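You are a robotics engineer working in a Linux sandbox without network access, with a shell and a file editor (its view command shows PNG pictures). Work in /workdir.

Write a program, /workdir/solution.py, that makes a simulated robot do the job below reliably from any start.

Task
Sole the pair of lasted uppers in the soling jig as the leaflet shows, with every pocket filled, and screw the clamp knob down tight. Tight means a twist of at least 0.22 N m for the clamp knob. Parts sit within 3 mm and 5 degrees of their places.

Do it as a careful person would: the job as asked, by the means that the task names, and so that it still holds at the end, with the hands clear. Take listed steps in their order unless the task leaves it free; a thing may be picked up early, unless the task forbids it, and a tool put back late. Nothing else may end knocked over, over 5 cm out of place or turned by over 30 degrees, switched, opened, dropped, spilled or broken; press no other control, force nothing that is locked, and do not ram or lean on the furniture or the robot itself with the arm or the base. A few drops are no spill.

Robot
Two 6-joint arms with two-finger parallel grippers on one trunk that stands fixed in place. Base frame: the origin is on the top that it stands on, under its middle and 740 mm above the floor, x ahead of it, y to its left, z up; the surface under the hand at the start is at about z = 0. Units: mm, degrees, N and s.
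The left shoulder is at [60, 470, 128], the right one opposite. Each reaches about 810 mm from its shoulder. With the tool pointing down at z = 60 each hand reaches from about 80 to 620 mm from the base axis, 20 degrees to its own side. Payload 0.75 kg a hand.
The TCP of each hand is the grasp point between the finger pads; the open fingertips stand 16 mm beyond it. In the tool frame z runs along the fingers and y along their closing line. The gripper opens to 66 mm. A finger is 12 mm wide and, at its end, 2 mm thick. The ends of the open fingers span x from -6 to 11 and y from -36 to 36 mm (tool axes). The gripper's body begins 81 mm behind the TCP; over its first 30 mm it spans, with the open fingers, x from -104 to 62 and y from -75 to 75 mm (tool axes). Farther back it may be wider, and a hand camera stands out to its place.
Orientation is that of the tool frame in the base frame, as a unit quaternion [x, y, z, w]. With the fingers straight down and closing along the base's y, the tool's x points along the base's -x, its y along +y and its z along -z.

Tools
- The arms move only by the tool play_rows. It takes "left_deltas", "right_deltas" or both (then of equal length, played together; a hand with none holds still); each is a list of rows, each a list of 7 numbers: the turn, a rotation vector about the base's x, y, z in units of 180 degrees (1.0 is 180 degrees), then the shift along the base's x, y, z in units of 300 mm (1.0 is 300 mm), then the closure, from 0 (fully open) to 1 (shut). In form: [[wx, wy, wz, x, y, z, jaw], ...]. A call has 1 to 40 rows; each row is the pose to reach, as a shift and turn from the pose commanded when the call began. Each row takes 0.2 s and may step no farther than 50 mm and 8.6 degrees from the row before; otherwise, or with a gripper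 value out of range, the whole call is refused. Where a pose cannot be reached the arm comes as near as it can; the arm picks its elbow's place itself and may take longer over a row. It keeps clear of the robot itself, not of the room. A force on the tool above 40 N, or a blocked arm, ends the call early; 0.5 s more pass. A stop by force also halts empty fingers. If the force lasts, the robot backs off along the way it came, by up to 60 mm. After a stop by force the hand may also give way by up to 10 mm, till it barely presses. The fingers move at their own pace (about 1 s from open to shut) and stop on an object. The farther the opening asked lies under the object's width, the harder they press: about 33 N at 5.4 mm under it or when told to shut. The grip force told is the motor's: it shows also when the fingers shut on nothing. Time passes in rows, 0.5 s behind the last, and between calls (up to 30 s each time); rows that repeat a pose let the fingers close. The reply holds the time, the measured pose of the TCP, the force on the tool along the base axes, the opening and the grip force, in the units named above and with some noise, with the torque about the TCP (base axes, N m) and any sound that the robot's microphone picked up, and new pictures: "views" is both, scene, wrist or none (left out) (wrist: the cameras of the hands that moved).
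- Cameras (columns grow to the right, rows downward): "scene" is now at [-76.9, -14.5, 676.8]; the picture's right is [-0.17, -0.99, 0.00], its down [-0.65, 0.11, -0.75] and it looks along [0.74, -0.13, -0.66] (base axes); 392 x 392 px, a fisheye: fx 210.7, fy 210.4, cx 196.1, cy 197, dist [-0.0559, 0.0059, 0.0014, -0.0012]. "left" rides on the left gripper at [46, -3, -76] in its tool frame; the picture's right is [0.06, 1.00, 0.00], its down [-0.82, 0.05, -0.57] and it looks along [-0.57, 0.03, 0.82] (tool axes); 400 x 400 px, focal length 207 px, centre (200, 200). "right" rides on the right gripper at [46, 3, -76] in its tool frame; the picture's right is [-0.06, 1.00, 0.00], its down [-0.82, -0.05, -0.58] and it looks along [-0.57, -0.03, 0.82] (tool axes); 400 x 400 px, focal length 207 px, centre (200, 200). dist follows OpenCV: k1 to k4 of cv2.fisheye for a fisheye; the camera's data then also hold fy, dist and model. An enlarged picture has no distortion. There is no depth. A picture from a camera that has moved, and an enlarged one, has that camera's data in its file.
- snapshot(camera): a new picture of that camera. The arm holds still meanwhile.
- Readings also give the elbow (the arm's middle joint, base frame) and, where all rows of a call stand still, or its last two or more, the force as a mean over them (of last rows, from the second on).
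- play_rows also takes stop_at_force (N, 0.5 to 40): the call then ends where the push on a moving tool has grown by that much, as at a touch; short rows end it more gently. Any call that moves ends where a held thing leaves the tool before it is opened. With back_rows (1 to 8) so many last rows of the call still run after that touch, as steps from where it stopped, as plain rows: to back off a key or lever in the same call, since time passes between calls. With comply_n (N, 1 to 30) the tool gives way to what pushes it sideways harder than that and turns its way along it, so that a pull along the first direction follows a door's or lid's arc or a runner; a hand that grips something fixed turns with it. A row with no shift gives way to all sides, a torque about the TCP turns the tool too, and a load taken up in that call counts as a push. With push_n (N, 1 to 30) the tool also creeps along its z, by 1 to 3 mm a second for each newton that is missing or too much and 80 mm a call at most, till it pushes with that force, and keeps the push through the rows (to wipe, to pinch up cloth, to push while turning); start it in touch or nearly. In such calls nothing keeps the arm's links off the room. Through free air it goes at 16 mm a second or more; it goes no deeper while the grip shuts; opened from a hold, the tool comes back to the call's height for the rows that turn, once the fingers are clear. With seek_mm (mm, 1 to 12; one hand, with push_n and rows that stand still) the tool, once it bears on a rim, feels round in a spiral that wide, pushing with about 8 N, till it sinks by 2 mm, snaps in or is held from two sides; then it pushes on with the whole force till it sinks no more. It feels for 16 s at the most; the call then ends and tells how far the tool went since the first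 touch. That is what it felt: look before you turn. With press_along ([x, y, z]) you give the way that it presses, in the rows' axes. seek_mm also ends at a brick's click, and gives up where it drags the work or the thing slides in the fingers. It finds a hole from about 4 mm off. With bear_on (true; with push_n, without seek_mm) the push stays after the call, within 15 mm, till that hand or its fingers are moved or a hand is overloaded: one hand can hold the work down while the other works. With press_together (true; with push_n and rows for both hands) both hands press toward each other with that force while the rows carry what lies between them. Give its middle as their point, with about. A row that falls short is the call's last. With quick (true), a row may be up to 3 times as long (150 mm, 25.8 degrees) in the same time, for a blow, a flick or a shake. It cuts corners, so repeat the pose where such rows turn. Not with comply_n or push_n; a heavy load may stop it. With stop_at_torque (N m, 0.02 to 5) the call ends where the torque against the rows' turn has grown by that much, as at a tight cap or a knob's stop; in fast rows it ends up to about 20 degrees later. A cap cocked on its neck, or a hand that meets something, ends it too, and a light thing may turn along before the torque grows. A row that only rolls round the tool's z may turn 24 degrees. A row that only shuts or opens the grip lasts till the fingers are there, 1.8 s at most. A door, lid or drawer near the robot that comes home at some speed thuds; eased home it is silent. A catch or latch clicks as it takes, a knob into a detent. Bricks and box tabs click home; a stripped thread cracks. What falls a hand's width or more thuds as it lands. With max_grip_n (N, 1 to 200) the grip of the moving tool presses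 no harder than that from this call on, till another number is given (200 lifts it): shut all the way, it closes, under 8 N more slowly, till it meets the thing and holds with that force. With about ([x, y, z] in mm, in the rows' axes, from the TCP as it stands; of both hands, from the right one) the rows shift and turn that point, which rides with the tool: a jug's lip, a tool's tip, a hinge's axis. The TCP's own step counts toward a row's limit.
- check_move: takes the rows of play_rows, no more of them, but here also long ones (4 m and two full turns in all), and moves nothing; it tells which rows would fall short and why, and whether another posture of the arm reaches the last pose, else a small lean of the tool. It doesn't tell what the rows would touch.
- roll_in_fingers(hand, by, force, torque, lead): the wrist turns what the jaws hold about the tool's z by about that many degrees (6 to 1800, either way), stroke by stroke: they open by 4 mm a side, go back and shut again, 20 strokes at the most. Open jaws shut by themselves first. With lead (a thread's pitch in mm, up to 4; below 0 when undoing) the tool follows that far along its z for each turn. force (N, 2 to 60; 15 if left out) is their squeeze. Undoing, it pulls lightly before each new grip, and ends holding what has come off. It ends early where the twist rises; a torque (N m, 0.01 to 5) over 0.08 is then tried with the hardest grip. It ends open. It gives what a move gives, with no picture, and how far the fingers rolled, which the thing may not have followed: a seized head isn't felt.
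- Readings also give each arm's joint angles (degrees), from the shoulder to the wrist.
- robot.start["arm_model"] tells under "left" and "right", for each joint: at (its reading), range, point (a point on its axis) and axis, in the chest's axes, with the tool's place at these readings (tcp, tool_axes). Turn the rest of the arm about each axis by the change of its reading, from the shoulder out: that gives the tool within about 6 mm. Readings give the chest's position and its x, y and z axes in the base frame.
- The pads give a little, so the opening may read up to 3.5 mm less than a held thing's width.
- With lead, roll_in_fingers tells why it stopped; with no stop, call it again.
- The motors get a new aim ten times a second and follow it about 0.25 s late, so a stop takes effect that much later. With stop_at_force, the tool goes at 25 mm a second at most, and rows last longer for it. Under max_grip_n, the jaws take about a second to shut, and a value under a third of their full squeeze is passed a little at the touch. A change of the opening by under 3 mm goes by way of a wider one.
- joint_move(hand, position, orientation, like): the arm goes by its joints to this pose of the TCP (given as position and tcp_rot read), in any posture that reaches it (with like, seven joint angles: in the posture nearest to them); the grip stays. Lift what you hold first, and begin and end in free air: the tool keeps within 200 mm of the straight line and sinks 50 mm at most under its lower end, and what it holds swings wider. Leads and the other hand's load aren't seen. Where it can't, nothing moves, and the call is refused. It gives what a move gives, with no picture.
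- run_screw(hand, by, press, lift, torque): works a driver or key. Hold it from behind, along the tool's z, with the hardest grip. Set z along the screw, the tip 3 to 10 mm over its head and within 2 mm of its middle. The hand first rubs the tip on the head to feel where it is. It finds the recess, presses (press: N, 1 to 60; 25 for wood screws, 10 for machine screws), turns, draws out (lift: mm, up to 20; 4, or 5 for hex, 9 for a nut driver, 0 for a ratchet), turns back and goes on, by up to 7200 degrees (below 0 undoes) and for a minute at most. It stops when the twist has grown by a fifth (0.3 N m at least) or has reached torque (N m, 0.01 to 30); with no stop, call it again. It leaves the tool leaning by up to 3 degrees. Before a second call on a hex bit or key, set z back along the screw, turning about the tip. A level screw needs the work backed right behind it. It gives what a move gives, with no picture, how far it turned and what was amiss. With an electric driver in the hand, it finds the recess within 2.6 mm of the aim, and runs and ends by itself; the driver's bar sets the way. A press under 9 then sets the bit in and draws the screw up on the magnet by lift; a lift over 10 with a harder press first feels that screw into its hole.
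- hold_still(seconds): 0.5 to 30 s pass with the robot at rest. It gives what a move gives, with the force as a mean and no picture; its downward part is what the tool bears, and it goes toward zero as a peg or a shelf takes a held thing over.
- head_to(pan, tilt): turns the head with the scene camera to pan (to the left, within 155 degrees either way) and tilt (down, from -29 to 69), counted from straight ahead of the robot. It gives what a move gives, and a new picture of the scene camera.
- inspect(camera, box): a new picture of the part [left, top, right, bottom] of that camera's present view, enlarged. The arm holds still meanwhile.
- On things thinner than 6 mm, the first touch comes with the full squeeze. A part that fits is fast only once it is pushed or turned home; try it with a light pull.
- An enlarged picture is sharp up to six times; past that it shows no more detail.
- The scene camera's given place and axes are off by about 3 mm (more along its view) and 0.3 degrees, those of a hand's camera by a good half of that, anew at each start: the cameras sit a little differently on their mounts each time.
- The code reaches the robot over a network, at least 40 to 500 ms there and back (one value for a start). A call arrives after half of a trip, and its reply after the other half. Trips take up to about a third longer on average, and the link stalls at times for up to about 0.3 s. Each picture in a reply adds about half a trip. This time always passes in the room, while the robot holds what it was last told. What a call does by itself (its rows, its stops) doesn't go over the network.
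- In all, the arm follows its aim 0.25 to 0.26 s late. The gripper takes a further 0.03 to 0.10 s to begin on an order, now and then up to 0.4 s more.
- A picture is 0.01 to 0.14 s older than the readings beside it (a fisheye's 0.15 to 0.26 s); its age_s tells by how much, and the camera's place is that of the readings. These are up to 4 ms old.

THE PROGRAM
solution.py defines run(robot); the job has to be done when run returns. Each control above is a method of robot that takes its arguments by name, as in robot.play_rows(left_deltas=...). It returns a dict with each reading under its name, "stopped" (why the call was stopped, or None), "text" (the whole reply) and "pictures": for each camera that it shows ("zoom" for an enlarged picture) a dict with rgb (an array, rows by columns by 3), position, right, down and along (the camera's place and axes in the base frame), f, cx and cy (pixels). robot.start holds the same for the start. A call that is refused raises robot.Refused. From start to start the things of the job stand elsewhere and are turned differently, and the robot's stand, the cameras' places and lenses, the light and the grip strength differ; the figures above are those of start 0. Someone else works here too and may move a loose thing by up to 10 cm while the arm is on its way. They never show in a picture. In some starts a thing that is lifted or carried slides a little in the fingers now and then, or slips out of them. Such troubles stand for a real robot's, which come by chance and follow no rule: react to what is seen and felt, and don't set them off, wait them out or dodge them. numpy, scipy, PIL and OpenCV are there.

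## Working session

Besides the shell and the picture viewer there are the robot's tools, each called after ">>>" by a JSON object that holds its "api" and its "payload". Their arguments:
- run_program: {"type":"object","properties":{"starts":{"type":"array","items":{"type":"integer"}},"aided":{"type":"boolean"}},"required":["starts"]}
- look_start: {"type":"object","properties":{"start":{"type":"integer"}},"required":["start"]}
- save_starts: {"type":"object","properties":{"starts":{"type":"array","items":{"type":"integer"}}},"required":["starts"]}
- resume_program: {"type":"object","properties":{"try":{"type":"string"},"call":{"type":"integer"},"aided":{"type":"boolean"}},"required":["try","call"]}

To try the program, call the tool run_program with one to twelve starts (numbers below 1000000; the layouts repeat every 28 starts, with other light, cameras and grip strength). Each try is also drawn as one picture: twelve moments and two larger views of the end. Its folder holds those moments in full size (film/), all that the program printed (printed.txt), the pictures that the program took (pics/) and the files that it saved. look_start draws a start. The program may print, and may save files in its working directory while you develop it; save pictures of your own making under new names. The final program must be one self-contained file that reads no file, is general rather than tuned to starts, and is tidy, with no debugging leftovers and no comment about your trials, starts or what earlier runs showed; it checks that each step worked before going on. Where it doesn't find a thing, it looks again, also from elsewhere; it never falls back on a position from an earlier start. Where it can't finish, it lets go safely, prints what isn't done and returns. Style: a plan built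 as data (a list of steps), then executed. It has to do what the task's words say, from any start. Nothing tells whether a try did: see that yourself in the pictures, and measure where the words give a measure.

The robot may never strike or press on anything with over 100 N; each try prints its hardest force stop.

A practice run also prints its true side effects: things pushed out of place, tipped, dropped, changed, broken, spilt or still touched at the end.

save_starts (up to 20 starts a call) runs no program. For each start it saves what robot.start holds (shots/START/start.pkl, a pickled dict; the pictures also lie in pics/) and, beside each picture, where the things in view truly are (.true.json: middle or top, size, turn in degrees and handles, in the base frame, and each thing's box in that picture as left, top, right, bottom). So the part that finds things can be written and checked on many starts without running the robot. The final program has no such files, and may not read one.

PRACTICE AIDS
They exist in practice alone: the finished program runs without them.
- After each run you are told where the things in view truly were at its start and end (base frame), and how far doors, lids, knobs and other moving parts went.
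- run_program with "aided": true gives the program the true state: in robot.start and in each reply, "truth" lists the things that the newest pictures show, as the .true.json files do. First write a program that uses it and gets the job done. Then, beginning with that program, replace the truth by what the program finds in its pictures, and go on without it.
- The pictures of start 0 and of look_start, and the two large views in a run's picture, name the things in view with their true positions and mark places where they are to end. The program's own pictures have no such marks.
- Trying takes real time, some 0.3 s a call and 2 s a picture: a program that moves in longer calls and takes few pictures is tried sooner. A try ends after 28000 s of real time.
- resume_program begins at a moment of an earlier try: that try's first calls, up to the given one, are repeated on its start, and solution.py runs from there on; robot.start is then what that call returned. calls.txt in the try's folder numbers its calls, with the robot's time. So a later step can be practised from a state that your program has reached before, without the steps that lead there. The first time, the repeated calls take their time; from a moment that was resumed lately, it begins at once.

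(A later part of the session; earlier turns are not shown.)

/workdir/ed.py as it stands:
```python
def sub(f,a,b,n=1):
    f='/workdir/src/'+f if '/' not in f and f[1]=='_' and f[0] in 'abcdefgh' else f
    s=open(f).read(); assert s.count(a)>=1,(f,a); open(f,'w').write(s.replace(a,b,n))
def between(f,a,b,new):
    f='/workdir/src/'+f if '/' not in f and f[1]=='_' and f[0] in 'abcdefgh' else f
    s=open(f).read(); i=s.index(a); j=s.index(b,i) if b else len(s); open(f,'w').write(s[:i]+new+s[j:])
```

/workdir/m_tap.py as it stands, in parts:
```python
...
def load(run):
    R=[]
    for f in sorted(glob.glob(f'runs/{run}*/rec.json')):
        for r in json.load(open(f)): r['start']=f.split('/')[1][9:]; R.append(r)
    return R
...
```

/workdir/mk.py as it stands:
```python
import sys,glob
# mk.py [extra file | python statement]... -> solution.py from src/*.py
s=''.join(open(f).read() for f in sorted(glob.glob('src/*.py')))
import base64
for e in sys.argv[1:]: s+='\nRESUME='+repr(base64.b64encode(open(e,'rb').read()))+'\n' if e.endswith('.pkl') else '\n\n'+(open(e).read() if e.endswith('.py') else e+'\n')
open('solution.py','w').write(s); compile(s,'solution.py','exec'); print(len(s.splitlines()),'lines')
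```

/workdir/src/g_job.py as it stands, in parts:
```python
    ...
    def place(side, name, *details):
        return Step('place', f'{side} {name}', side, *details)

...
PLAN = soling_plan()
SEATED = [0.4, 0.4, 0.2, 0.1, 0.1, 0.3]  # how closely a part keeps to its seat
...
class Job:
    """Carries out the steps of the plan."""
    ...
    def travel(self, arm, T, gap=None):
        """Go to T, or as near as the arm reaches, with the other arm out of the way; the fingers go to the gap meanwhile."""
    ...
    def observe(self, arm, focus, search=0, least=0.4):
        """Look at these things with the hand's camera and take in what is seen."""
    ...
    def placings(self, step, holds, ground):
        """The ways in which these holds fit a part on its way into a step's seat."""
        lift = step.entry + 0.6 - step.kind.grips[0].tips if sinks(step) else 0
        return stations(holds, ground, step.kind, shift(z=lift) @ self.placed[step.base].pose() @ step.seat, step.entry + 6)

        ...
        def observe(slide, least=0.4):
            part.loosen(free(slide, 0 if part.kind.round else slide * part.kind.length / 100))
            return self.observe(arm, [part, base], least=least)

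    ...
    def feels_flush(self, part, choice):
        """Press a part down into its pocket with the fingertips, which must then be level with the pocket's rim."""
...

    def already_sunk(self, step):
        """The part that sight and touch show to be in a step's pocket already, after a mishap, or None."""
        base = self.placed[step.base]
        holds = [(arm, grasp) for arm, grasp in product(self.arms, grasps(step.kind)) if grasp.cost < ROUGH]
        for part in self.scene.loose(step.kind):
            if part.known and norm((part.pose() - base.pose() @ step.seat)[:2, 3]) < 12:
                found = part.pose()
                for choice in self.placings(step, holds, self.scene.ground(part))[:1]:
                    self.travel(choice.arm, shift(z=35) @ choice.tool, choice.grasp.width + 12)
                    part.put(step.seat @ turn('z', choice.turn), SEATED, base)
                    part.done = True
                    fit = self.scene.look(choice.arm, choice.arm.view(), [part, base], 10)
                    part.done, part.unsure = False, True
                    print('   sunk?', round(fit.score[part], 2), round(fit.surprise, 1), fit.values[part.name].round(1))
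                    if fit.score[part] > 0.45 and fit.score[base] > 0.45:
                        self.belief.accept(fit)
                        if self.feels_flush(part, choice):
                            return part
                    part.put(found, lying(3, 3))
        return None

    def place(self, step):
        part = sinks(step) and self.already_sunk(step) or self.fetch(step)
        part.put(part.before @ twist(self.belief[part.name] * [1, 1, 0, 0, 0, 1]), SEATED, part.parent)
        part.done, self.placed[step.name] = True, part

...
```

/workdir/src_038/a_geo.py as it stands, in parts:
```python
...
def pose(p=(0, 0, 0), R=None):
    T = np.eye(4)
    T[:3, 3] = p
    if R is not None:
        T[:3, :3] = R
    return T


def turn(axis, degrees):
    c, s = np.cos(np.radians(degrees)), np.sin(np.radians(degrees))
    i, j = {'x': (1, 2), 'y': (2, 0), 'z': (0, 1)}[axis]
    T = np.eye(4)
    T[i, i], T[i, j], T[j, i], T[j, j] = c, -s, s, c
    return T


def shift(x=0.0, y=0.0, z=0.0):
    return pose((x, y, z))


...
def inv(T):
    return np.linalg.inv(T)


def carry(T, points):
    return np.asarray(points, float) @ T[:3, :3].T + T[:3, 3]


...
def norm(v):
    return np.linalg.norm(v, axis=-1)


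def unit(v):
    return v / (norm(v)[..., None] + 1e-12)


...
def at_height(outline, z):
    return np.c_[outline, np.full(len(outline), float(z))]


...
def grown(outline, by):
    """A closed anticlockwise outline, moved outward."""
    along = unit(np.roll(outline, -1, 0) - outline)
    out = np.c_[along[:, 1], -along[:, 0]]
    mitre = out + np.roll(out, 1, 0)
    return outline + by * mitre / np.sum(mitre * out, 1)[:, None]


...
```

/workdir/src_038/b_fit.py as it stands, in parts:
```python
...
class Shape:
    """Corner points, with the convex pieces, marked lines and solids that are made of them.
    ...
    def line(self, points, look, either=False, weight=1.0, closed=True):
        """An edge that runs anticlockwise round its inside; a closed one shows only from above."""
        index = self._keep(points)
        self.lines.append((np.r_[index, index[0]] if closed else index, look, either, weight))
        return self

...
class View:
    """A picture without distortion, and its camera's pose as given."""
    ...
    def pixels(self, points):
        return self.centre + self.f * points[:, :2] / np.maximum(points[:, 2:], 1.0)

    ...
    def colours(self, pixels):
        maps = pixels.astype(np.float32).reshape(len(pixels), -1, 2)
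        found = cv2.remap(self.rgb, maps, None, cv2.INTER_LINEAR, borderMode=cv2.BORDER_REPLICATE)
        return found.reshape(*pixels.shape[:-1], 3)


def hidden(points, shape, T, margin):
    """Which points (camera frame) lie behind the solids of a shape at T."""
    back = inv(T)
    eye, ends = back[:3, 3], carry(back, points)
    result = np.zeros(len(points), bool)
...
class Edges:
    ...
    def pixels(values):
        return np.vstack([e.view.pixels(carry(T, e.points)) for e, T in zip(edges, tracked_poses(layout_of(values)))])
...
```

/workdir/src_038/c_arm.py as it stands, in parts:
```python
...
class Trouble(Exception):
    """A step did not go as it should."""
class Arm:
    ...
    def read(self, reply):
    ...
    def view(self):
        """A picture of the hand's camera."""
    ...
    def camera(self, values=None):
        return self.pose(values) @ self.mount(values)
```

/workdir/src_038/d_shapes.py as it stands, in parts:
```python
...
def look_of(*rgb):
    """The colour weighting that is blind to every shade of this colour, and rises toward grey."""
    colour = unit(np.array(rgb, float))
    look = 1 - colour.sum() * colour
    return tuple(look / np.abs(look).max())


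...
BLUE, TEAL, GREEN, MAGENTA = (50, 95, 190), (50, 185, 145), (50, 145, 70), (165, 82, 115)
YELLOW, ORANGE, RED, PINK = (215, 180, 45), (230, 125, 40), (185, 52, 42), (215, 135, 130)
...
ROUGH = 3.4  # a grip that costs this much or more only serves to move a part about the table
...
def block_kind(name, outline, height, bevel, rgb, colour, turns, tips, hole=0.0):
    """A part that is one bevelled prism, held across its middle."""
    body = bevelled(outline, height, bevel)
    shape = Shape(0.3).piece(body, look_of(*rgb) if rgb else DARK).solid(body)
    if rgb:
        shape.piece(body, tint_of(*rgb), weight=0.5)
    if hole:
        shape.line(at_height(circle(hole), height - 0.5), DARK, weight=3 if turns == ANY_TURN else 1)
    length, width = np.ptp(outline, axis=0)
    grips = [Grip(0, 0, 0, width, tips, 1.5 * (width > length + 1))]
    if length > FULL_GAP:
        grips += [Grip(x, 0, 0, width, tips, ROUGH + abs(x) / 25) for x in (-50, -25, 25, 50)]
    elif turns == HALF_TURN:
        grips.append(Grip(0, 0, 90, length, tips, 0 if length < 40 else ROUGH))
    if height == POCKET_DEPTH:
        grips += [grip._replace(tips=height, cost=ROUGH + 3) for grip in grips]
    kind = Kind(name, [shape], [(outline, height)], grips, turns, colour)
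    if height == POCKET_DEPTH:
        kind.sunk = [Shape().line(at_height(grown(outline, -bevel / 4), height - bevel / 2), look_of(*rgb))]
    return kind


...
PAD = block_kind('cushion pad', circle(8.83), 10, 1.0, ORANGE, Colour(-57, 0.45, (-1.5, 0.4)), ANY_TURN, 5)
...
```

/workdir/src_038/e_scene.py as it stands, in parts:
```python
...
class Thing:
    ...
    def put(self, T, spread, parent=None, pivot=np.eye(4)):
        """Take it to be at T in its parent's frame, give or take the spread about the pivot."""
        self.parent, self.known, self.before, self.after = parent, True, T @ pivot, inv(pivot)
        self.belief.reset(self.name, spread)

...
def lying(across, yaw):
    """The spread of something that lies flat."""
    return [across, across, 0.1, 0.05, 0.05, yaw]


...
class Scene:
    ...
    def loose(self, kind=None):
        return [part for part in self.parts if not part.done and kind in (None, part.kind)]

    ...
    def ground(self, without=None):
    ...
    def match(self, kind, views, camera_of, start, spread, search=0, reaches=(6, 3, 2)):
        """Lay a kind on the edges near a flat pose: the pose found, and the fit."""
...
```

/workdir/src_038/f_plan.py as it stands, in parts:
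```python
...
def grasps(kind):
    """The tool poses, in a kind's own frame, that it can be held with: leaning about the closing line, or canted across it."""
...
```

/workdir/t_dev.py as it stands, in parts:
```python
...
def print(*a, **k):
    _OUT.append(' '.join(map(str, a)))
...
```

```bash
cd /workdir; cat t_dev.py S.py x_sunk.py
```

```text
import pickle, time, traceback, copy, builtins
_OUT = []
def print(*a, **k):
    _OUT.append(' '.join(map(str, a)))
np.set_printoptions(precision=2, suppress=True, linewidth=200)
LOG, STATE, _look, _run, _tiles = [], dict(step='prep', n=0), Scene.look, run, Scene.tiles
def _draw(fit, view, text):
    im = cv2.resize(np.clip(view.rgb[..., ::-1], 0, 255).astype(np.uint8), None, fx=1.5, fy=1.5, interpolation=cv2.INTER_CUBIC)
    for e, (f, w) in zip(fit.edges, fit.picks):
        for u, k in zip(e.pixels, w):
            cv2.circle(im, tuple(np.round(((u + .5) * 1.5 - .5) * 16).astype(int)), 14, (0, 255, 0) if k > .4 else (0, 0, 255), -1, cv2.LINE_AA, 4)
    cv2.putText(im, text, (3, 14), 0, .5, (0, 255, 255))
    return im
def look(self, arm, view, focus, *a, **k):
    fit = _look(self, arm, view, focus, *a, **k); STATE['n'] += 1; n = STATE['n']
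    txt = ' '.join(f'{t.name[-11:]}:{fit.score[t]:.2f}/{fit.count[t]:.0f}' for t in focus)
    d = untwist(inv(arm.pose()) @ arm.pose(fit.values))
    if VERBOSE: print(f'  L{n} {txt} sur {fit.surprise:.1f} arm {d[:3].round(1)} own {(fit.values[focus[0].name] - self.belief[focus[0].name]).round(1)}')
    cv2.imwrite(f'L{n:03d}.jpg', _draw(fit, view, f'{n} {STATE["step"]} {txt}'))
    LOG.append(dict(n=n, step=STATE['step'], view={**view.__dict__, 'rgb': view.rgb.astype(np.uint8)}, cam=arm.camera(fit.values), tool=arm.pose(fit.values), gap=arm.gap, side=arm.side, joints=arm.joints,
                    focus=[t.name for t in focus], things={t.name: (t.kind.name, t.pose(fit.values)) for t in self.things()}))
    return fit
def tiles(self):
    v = _tiles(self); LOG.append(dict(n=-1, tiles=[{**t.__dict__, 'rgb': t.rgb.astype(np.uint8)} for t in v])); return v
Scene.look, Scene.tiles = look, tiles
def _wrap(cls, name, after):
    old = getattr(cls, name)
    def new(self, *a, **k):
        r = old(self, *a, **k); after(self, r, *a, **k); return r
    setattr(cls, name, new)
_wrap(Arm, 'set_gap', lambda s, r, g: print(f'  gap {g:.1f} -> {s.gap} {s.grip}N z {s.pose()[2,3]:.1f} F {s.force}'))
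_wrap(Job, 'choose', lambda s, r, step, *a: print(f'  choice {r[0].name} {r[0].pose()[:2,3].round()} {r[1].arm.side} cost {r[1].cost:.1f} w {r[1].grasp.width:.0f} lean {np.degrees(np.arccos(min(1,-r[1].grasp.tool[2,2]))):.0f}', 'RELAY' if r[2] is not None else ''))
def _known(s, r, views, *a):
    print('  found: missing', [p.name for p in s.missing()], 'raised', [(p.name, *p.middle().round().tolist()) for p in s.loose() if p.known and p.middle()[2] > 1])
    if len(views) == 1: STATE['n'] += 1; cv2.imwrite(f'L{STATE["n"]:03d}.jpg', views[0].rgb[..., ::-1].astype(np.uint8)); LOG.append(dict(n=-2, view={**views[0].__dict__, 'rgb': views[0].rgb.astype(np.uint8)}, cam=a[0](views[0], s.belief))); print(f'  L{STATE["n"]} search')
_wrap(Scene, 'find_parts', _known)
_wrap(Job, 'examine', lambda s, r, p: print('  examined', p.name, p.middle().round(1), round(yaw_of(p.pose())), 'tilt', round(tilt_of(p.pose()), 1), s.belief.deviation(p.name)))
class Counting:
    def __init__(s, r): s.r, s.start, s.Refused, s.calls, s.clock = r, r.start, r.Refused, 0, 0
    def __getattr__(s, name):
        def f(**k):
            rep = getattr(s.r, name)(**k); s.calls += 1; s.clock = rep.get('clock', s.clock)
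            for key in rep:
                if 'sound' in key or 'hear' in key: print('  SOUND', rep[key])
            if rep.get('stopped'): print('  STOP', name, rep['stopped'])
            if name == 'play_rows' and 'short' in rep['text']: print('  SHORT', [l for l in rep['text'].split('\n') if 'short' in l])
            return rep
        return f
STOP, TOURS, RESUME, MOVES, VERBOSE = None, (), None, False, True
def _go(s, r, goal, step=25.0, **k):
    if MOVES and step <= 8: print('    go', step, (s.pose()[:3, 3] - goal[:3, 3]).round(1), untwist(s.pose() @ inv(goal))[3:].round(1))
_wrap(Arm, 'go', _go)
def dump(job):
    nm = lambda p: None if p is None else getattr(p, 'name', None) or p.side
    return dict(belief=job.belief.__dict__, calls=job.robot.calls, placed={k: v.name for k, v in job.placed.items()},
                arms=[{k: v for k, v in a.__dict__.items() if k not in ('robot', 'belief', 'reply')} for a in job.arms],
                things={t.name: {**{k: v for k, v in t.__dict__.items() if k not in ('belief', 'kind')}, 'parent': nm(t.parent)} for t in [job.scene.jig, job.scene.leaflet] + job.scene.parts})
def restore(robot, d):
    init = Arm.__init__
    def fake(self, robot, side, belief): self.__dict__.update(d['arms'][side == 'right']); self.robot, self.belief = robot, belief
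    Arm.__init__ = fake; job = Job(robot); Arm.__init__ = init
    job.belief.__dict__.update(d['belief']); T = {t.name: t for t in [job.scene.jig, job.scene.leaflet] + job.scene.parts}; T.update({a.side: a for a in job.arms})
    for n, v in d['things'].items(): T[n].__dict__.update(v); T[n].parent = T.get(v['parent'])
    job.placed = {k: T[v] for k, v in d['placed'].items()}
    return job
def tour(job, step):
    part = job.placed[step.name]; STATE['step'] = 'tour ' + step.name; ground = job.scene.ground()
    for side in ('left', 'right'):
        arm = job.arms[side == 'right']; sign = SIDES[side]; arm.closure = 0.0; n = 0
        c = carry(job.scene.jig.pose(), [-10, 50 * sign, part.pose()[2, 3] + part.kind.height / 2])
        for yaw, lean, bearing, dist in ((0, 5, 0, 200), (90, 10, -90, 200), (-90, 25, -90, 210), (170, 10, -30, 200), (-140, 30, -40, 220), (40, 35, -50, 210), (-40, 20, -40, 190), (130, 25, -60, 220)):
            R = turn('z', sign * bearing) @ turn('y', -lean) @ turn('z', sign * (yaw - bearing)) @ DOWN
            for extra in (0, 30, 60):
                T = shift(*(c - (dist + extra) * carry(R, [-0.12, 0, 0.99]) - carry(R, arm.mount()[:3, 3]))) @ R
                if arm.slack(arm.solve(T)) < 0 or ground.room(carry(shift(z=-10) @ T, hand_points(FULL_GAP))) < 11: continue
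                try: job.travel(arm, T); job.observe(arm, [job.scene.jig], least=0.0)
                except Trouble as e: print(e)
                break
def _step(name):
    old = getattr(Job, name)
    def new(self, step):
        STATE['step'] = step.name; print(f'== {step.name} call {self.robot.calls} t {self.robot.clock:.0f}')
        if step.name == STOP: raise SystemExit
        r = old(self, step)
        if step.name in TOURS: tour(self, step)
        return r
    setattr(Job, name, new)
for _n in {s.action for s in PLAN} - {'clear_hands'}: _step(_n)
def run(robot):
    robot = Counting(robot); t0 = time.time()
    try:
        if RESUME:
            d = pickle.loads(__import__('base64').b64decode(RESUME)); robot.calls = d['calls']; job = restore(robot, d)
            if 'EXPERIMENT' in globals(): EXPERIMENT(job)
            else:
                for step in PLAN:
                    if step.name not in job.placed and not job.carry_out(step): break
                job.clear_hands()
        else: _run(robot)
    except SystemExit: pass
    except Exception: print('CRASH', traceback.format_exc())
    print('END calls', robot.calls, 't', robot.clock, 'real', round(time.time() - t0))
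    pickle.dump(LOG, open('log.pkl', 'wb')); open('out.txt', 'w').write('\n'.join(_OUT) + '\n')
    builtins.print('\n'.join(l[-300:] for l in _OUT if not l.startswith((' ', '==')))[-700:])
import sys,glob,re
# S.py run: one line per step
for f in sorted(glob.glob(f'/workdir/runs/{sys.argv[1]}*/out.txt')):
    print(f.split('/')[-2]); cur=''; last=0
    for l in open(f):
        l=l.rstrip()
        if l.startswith('=='):
            if cur and (len(sys.argv)<3 or re.search(sys.argv[2],cur)): print(cur)
            cur=re.sub(r' call (\d+) t .*',r' c\1',l[3:]).replace('left','L').replace('right','R')
        elif 'choice' in l: cur+=' '+re.sub(r'.*\] (.)\w+ cost (\S+) w (\d+) lean (\d+)',r'\1 \2 w\3 l\4',l)
        elif l.startswith('   miss'): cur+=' |'+re.sub(r'\s+',' ',l[8:l.index('proud')+10])
        elif l.startswith('   rests'): cur+=' R'+re.sub(r'\s+',' ',l[9:])
        elif l.startswith('   touch'): cur+=' T'+l.split()[1]
        elif l.startswith('  L'): m=re.match(r'  L(\d+)',l); last=m.group(1)
        elif not l.startswith(('  gap','   tw','   stroke','  STOP','   stop','  found: missing [] raised []')): cur+=f' !!L{last} '+l[-90:]
    print(cur)
def _run(robot):
    job = Job(robot)
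    for step in PLAN[:5]: job.carry_out(step)
    old_flush, old_insert = Job.feels_flush, Job.insert
    todo = {}
    def insert(self, part, choice, step):
        mode = todo.pop(step.name, None)
        if mode == 'beside':
            arm, base = choice.arm, self.placed[step.base]
            goal = lambda h: shift(z=h) @ base.pose() @ shift(7.5, 0) @ step.seat @ turn('z', choice.place_turn) @ inv(part.local())
            self.travel(arm, goal(40)); self.observe(arm, [part, base]); arm.go(goal(17), 8); self.observe(arm, [part, base]); arm.come_down(goal(10.5), 1.5)
            arm.set_gap(part.width + 5); part.known = False; part.parent = None
            raise Trouble('test: left beside')
        old_insert(self, part, choice, step)
        if mode == 'lost':
            part.known = False; part.parent = None
            raise Trouble('test: lost in the pocket')
        if mode == 'kept': raise Trouble('test: kept')
    Job.insert = insert
    for name, mode in (('left arch shank', 'lost'), ('right heel light', 'lost'), ('left outer pad', 'lost'), ('left inner pad', 'kept'), ('right heel pad', 'lost'), ('right outer pad', 'beside'), ('right arch shank', 'beside')):
        todo[name] = mode
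        job.carry_out(next(s for s in PLAN if s.name == name))
    job.clear_hands()
```

```bash
cd /workdir; for d in runs/039_*; do echo $d; grep -n "^==\|sunk?\|touch\|test:" $d/out.txt | cut -c1-110 | sed -n 6,60p | head -34; done 2>/dev/null | head -150
```

```text
runs/039_start36
75:== left arch shank call 111 t 260
87:left arch shank: test: lost in the pocket
89:== left arch shank call 137 t 310
91:   sunk? 0.51 3.3 [ 0.5 -0.4 -0.   0.   0.   0. ]
93:   touch -1.9 [-1.3  1.6  9.2]
94:== right heel light call 143 t 339
110:right heel light: test: lost in the pocket
112:== right heel light call 167 t 384
114:   sunk? 0.49 2.9 [-0.8 -0.4  0.   0.  -0.   0. ]
116:   touch -0.5 [-5.2 -4.9  8.3]
117:== left outer pad call 173 t 413
140:left outer pad: test: lost in the pocket
142:== left outer pad call 205 t 482
144:   sunk? 0.38 6.3 [-0.5 -0.1 -0.   0.  -0.   0. ]
164:== left outer pad call 232 t 549
166:   sunk? 0.35 3.8 [-0.8  0.2 -0.1 -0.  -0.  -0. ]
186:== left outer pad call 256 t 611
188:   sunk? 0.34 2.7 [-0.7 -0.1 -0.1  0.  -0.  -0. ]
208:== left outer pad call 282 t 675
210:   sunk? 0.33 2.8 [-0.7  0.5 -0.  -0.  -0.  -0. ]
228:== left outer pad call 313 t 750
230:   sunk? 0.27 2.3 [-0.2  0.6 -0.  -0.  -0.  -0. ]
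252:== left outer pad call 341 t 818
254:   sunk? 0.38 6.7 [-0.6  0.4 -0.  -0.  -0.   0. ]
272:== left outer pad call 368 t 891
274:   sunk? 0.38 4.9 [-0.8  0.2 -0.  -0.  -0.   0. ]
290:== left inner pad call 384 t 943
312:== left inner pad call 407 t 985
338:== left inner pad call 438 t 1081
358:== left inner pad call 463 t 1143
378:== left inner pad call 487 t 1210
398:== left inner pad call 510 t 1271
420:== left inner pad call 533 t 1329
440:== left inner pad call 557 t 1397
runs/039_start40
64:== left arch shank call 104 t 212
78:left arch shank: test: lost in the pocket
80:== left arch shank call 128 t 256
82:   sunk? 0.48 6.4 [ 0.1 -0.4  0.   0.   0.   0. ]
84:   touch -1.8 [-7.6 10.9  5.2]
85:== right heel light call 134 t 281
99:right heel light: test: lost in the pocket
101:== right heel light call 159 t 321
103:   sunk? 0.5 3.7 [ 0.5 -0.6 -0.   0.   0.   0. ]
105:   touch -0.7 [ 1.5  0.  11.7]
106:== left outer pad call 165 t 347
118:left outer pad: test: lost in the pocket
126:== left outer pad call 200 t 421
128:   sunk? 0.32 4.9 [-0.5  0.7 -0.  -0.  -0.  -0. ]
154:== left outer pad call 234 t 504
156:   sunk? 0.41 3.0 [-0.3 -0.6 -0.   0.  -0.  -0. ]
182:== left outer pad call 271 t 588
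184:   sunk? 0.33 4.3 [-1.   0.5 -0.1 -0.  -0.  -0. ]
208:== left outer pad call 304 t 672
210:   sunk? 0.31 4.6 [-1.   0.1 -0.1 -0.  -0.  -0. ]
228:== left outer pad call 331 t 724
230:   sunk? 0.3 4.2 [-0.6  0.6 -0.  -0.  -0.   0. ]
250:== left outer pad call 356 t 782
252:   sunk? 0.52 3.4 [-0.5 -0.2 -0.   0.  -0.   0. ]
254:   touch -0.6 [ 0.1  0.4 -3. ]
255:== left inner pad call 362 t 808
269:left inner pad: test: kept
271:== left inner pad call 388 t 849
273:   sunk? 0.38 4.2 [-0.4 -0.4 -0.   0.  -0.  -0. ]
293:== left inner pad call 413 t 908
295:   sunk? 0.34 3.2 [-0.1 -0.4 -0.   0.  -0.  -0. ]
313:== left inner pad call 438 t 964
315:   sunk? 0.37 3.9 [-0.4  0.2 -0.  -0.  -0.  -0. ]
341:== left inner pad call 472 t 1054
runs/039_start57
63:== left arch shank call 102 t 203
73:left arch shank: test: lost in the pocket
77:== left arch shank call 128 t 256
79:   sunk? 0.52 3.5 [ 0.4 -0.4 -0.   0.   0.   0.1]
81:   touch -1.8 [ 1.2 -0.5  7.9]
82:== right heel light call 135 t 275
94:== right heel light call 152 t 305
110:right heel light: test: lost in the pocket
114:== right heel light call 190 t 363
116:   sunk? 0.52 3.7 [ 0.4 -0.2 -0.   0.   0.   0. ]
118:   touch -2.1 [-4.4 -3.2  6. ]
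119:== left outer pad call 196 t 376
133:left outer pad: test: lost in the pocket
137:== left outer pad call 223 t 432
139:   sunk? 0.5 7.5 [-0.7 -0.3 -0.   0.  -0.   0. ]
141:   touch -1.9 [-2.7  2.2  7.1]
142:== left inner pad call 230 t 451
163:left inner pad: test: kept
167:== left inner pad call 262 t 524
169:   sunk? 0.42 2.9 [-0.5 -0.6 -0.   0.  -0.   0. ]
193:== left inner pad call 289 t 592
195:   sunk? 0.37 4.1 [-0.4 -0.5 -0.   0.  -0.   0. ]
219:== left inner pad call 319 t 662
221:   sunk? 0.35 3.6 [-0.5 -0.4 -0.   0.  -0.   0. ]
245:== left inner pad call 347 t 732
247:   sunk? 0.36 3.0 [-0.6 -0.4 -0.   0.  -0.  -0. ]
271:== left inner pad call 375 t 797
273:   sunk? 0.38 3.9 [-0.6 -0.4 -0.   0.  -0.   0. ]
295:== left inner pad call 403 t 864
297:   sunk? 0.47 3.3 [-0.7  0.6 -0.  -0.  -0.  -0. ]
299:   touch -0.4 [-8.8  9.5  4.7]
300:== right heel pad call 410 t 884
314:right heel pad: test: lost in the pocket
318:== right heel pad call 436 t 935
runs/039_start62
62:== right midsole call 111 t 236
74:== left arch shank call 128 t 267
86:left arch shank: test: lost in the pocket
88:== left arch shank call 152 t 307
90:   sunk? 0.48 5.9 [ 0.4 -0.5 -0.   0.   0.   0.1]
92:   touch -1.9 [0.1 1.6 6.8]
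93:== right heel light call 158 t 335
105:right heel light: test: lost in the pocket
107:== right heel light call 186 t 380
109:   sunk? 0.5 5.8 [-0.4 -0.6 -0.1  0.  -0.  -0. ]
111:   touch -0.1 [-0.1 -0.4  6.1]
112:== left outer pad call 192 t 406
124:left outer pad: test: lost in the pocket
132:== left outer pad call 225 t 481
134:   sunk? 0.53 4.6 [-0.8 -0.  -0.1  0.  -0.   0. ]
136:   touch -1.5 [-8.7  8.7  3.2]
137:== left inner pad call 232 t 501
145:== left inner pad call 245 t 513
165:left inner pad: test: kept
167:== left inner pad call 274 t 578
169:   sunk? 0.3 4.2 [-0.4  0.6  0.  -0.  -0.  -0. ]
197:== left inner pad call 310 t 678
199:   sunk? 0.29 2.9 [-0.4 -0.5 -0.   0.  -0.  -0. ]
221:== left inner pad call 335 t 738
223:   sunk? 0.36 3.5 [-0.4  0.5 -0.  -0.  -0.   0. ]
243:== left inner pad call 359 t 799
245:   sunk? 0.44 3.3 [-0.5  0.5 -0.  -0.  -0.  -0. ]
271:== left inner pad call 392 t 894
273:   sunk? 0.45 4.0 [-0.  -0.3  0.   0.  -0.  -0. ]
275:   touch -0.5 [-12.   13.8   2.1]
276:== right heel pad call 399 t 915
295:right heel pad: test: lost in the pocket
297:== right heel pad call 429 t 977
299:   sunk? 0.36 3.2 [-0.3  0.2 -0.  -0.  -0.   0. ]
```

```bash
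cd /workdir; cat > m_fill.py <<'E'
import pickle,glob,re,sys
exec(''.join(open(f).read() for f in sorted(glob.glob('src/*.py'))))
RGB={'arch shank':BLUE,'heel light':GREEN,'cushion pad':ORANGE}
def share(view,cam,kind,T):
    outline=kind.blocks[0][0]
    pts=np.vstack([at_height(outline*s,kind.height) for s in (0.3,0.5,0.7)])
    c=view.colours(view.pixels(carry(inv(cam)@T,pts)))
    rgb=np.array(RGB[kind.name],float)
    ch=c-c.mean(1,keepdims=True)
    return (ch@unit(rgb-rgb.mean()))/(c.mean(1)+10)
steps={s.name:s for s in PLAN}
for d in sorted(glob.glob('runs/039_*')):
    L={e['n']:e for e in pickle.load(open(d+'/log.pkl','rb')) if e['n']>0}
    lines=open(d+'/out.txt').read().split('\n')
    for i,l in enumerate(lines):
        if 'sunk?' in l:
            n=int(re.match(r'  L(\d+)',lines[i-1]).group(1)); e=L[n]
            v=View.__new__(View); v.__dict__.update(e['view']); v.rgb=v.rgb.astype(np.float32)
            st=steps[e['step']]; base=e['things'][e['focus'][1]][1]
            s=share(v,e['cam'],st.kind,base@st.seat)
            other=steps[st.side+' heel pad'] if st.kind is not PAD else steps[st.side+' heel light']
            s2=share(v,e['cam'],st.kind,base@other.seat@shift(z=0))
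            print(d[-2:],n,e['step'],l.split()[1],'med %.2f share %.2f'%(np.median(s),np.mean(s>0.25)),'| other med %.2f %.2f'%(np.median(s2),np.mean(s2>0.25)), lines[i+2][:16] if 'touch' in lines[i+2] else '')
E
python m_fill.py | awk 'NR%2==1' | head -60
```

```text
36 54 left arch shank 0.51 med 0.69 share 1.00 | other med -0.11 0.00    touch -1.9 [-
36 84 left outer pad 0.38 med 1.04 share 1.00 | other med 0.12 0.00 
36 112 left outer pad 0.34 med 0.73 share 1.00 | other med 0.12 0.00 
36 138 left outer pad 0.27 med 0.66 share 1.00 | other med 0.12 0.00 
36 166 left outer pad 0.38 med 0.95 share 1.00 | other med 0.12 0.00 
36 435 right arch shank 0.4 med 0.60 share 1.00 | other med -0.11 0.00 
40 46 left arch shank 0.48 med 0.72 share 1.00 | other med -0.06 0.00    touch -1.8 [-
40 67 left outer pad 0.32 med 0.76 share 1.00 | other med 0.07 0.00 
40 101 left outer pad 0.33 med 0.77 share 1.00 | other med 0.07 0.00 
40 128 left outer pad 0.3 med 0.76 share 1.00 | other med 0.07 0.00 
40 152 left inner pad 0.38 med 0.99 share 1.00 | other med 0.07 0.00 
40 178 left inner pad 0.37 med 1.01 share 1.00 | other med 0.06 0.00 
40 203 right heel pad 0.33 med 0.75 share 1.00 | other med 0.04 0.00 
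40 233 right heel pad 0.38 med 0.90 share 1.00 | other med 0.03 0.00 
40 263 right heel pad 0.39 med 0.89 share 1.00 | other med 0.01 0.00 
40 296 right heel pad 0.44 med 0.88 share 1.00 | other med 0.03 0.00 
57 42 left arch shank 0.52 med 0.67 share 1.00 | other med -0.13 0.00    touch -1.8 [ 
57 72 left outer pad 0.5 med 1.16 share 1.00 | other med 0.13 0.00    touch -1.9 [-
57 106 left inner pad 0.37 med 1.10 share 1.00 | other med 0.13 0.00 
57 140 left inner pad 0.36 med 1.09 share 1.00 | other med 0.14 0.00 
57 172 left inner pad 0.47 med 1.10 share 1.00 | other med 0.13 0.00    touch -0.4 [-
57 198 right heel pad 0.37 med 0.94 share 1.00 | other med 0.03 0.00 
57 228 right heel pad 0.42 med 0.93 share 1.00 | other med 0.03 0.00 
57 258 right heel pad 0.38 med 0.93 share 1.00 | other med 0.03 0.00 
57 277 right outer pad 0.4 med 0.91 share 1.00 | other med 0.01 0.00 
57 307 right outer pad 0.48 med 0.86 share 0.96 | other med 0.01 0.00    touch 4.6 [ 1
57 341 right outer pad 0.41 med 0.87 share 0.96 | other med 0.00 0.00 
57 375 right outer pad 0.45 med 0.89 share 0.97 | other med 0.00 0.00    touch 5.2 [-7
62 47 left arch shank 0.48 med 0.68 share 1.00 | other med -0.12 0.00    touch -1.9 [0
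62 66 left outer pad 0.53 med 1.15 share 1.00 | other med 0.13 0.00    touch -1.5 [-
62 104 left inner pad 0.29 med 1.03 share 1.00 | other med 0.13 0.00 
62 134 left inner pad 0.44 med 1.05 share 1.00 | other med 0.12 0.00 
62 165 right heel pad 0.36 med 0.84 share 1.00 | other med -0.02 0.00 
62 195 right heel pad 0.32 med 0.67 share 1.00 | other med -0.00 0.00 
62 221 right heel pad 0.35 med 0.88 share 1.00 | other med -0.02 0.00 
62 245 right outer pad 0.28 med 0.19 share 0.46 | other med -0.02 0.00 
62 278 right outer pad 0.4 med 0.82 share 1.00 | other med -0.04 0.00 
62 311 right outer pad 0.39 med 0.83 share 1.00 | other med -0.03 0.00 
62 337 right outer pad 0.37 med 0.85 share 1.00 | other med -0.04 0.00 
```

```bash
cd /workdir; cat > _e1.py <<'E'
from ed import *
sub('b_fit.py','''        return found.reshape(*pixels.shape[:-1], 3)
''','''        return found.reshape(*pixels.shape[:-1], 3)

    def tint(self, points, rgb):
        """How strongly most of these points (camera frame) show a colour, as against grey."""
        colours = self.colours(self.pixels(points))
        return np.median(colours @ unit(rgb - np.mean(rgb)) / (colours.mean(1) + 10))
''')
sub('d_shapes.py','''        kind.sunk = [Shape().line(at_height(grown(outline, -bevel / 4), height - bevel / 2), look_of(*rgb))]
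''','''        kind.sunk = [Shape().line(at_height(grown(outline, -bevel / 4), height - bevel / 2), look_of(*rgb))]
        kind.rgb, kind.face = np.array(rgb), np.vstack([at_height(outline * share, height) for share in (0.3, 0.5, 0.7)])
''')
between('g_job.py','    def already_sunk(self, step):','    def place(self, step):','''    def already_sunk(self, step):
        """The part that sight and touch show to be in a step's pocket already, after a mishap, or None."""
        base, kind = self.placed[step.base], step.kind
        holds = [(arm, grasp) for arm, grasp in product(self.arms, grasps(kind)) if grasp.cost < ROUGH]
        for part in self.scene.loose(kind):
            if part.known and norm((part.pose() - base.pose() @ step.seat)[:2, 3]) < 12:
                found = part.pose()
                for choice in self.placings(step, holds, self.scene.ground(part))[:1]:
                    self.travel(choice.arm, shift(z=35) @ choice.tool, choice.grasp.width + 12)
                    part.known = False
                    view = self.observe(choice.arm, [base])
                    part.put(step.seat @ turn('z', choice.turn), SEATED, base)
                    print('   sunk?', round(view.tint(carry(inv(choice.arm.camera()) @ part.pose(), kind.face), kind.rgb), 2))
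                    if view.tint(carry(inv(choice.arm.camera()) @ part.pose(), kind.face), kind.rgb) > 0.4 and self.feels_flush(part, choice):
                        return part
                    part.put(found, lying(3, 3))
                    part.unsure = True
        return None

''')
E
python _e1.py; python mk.py t_dev.py
```

```text
2065 lines
```

```bash
cd /workdir; cat > x_stage.py <<'E'
_TODO = {'left inner pad': 'lost'}
_old_insert = Job.insert
def _insert(self, part, choice, step):
    _old_insert(self, part, choice, step)
    if _TODO.pop(step.name, None):
        part.known = False; part.parent = None
        raise Trouble('test: lost in the pocket')
Job.insert = _insert
E
python mk.py t_dev.py x_stage.py
```

```text
2075 lines
```

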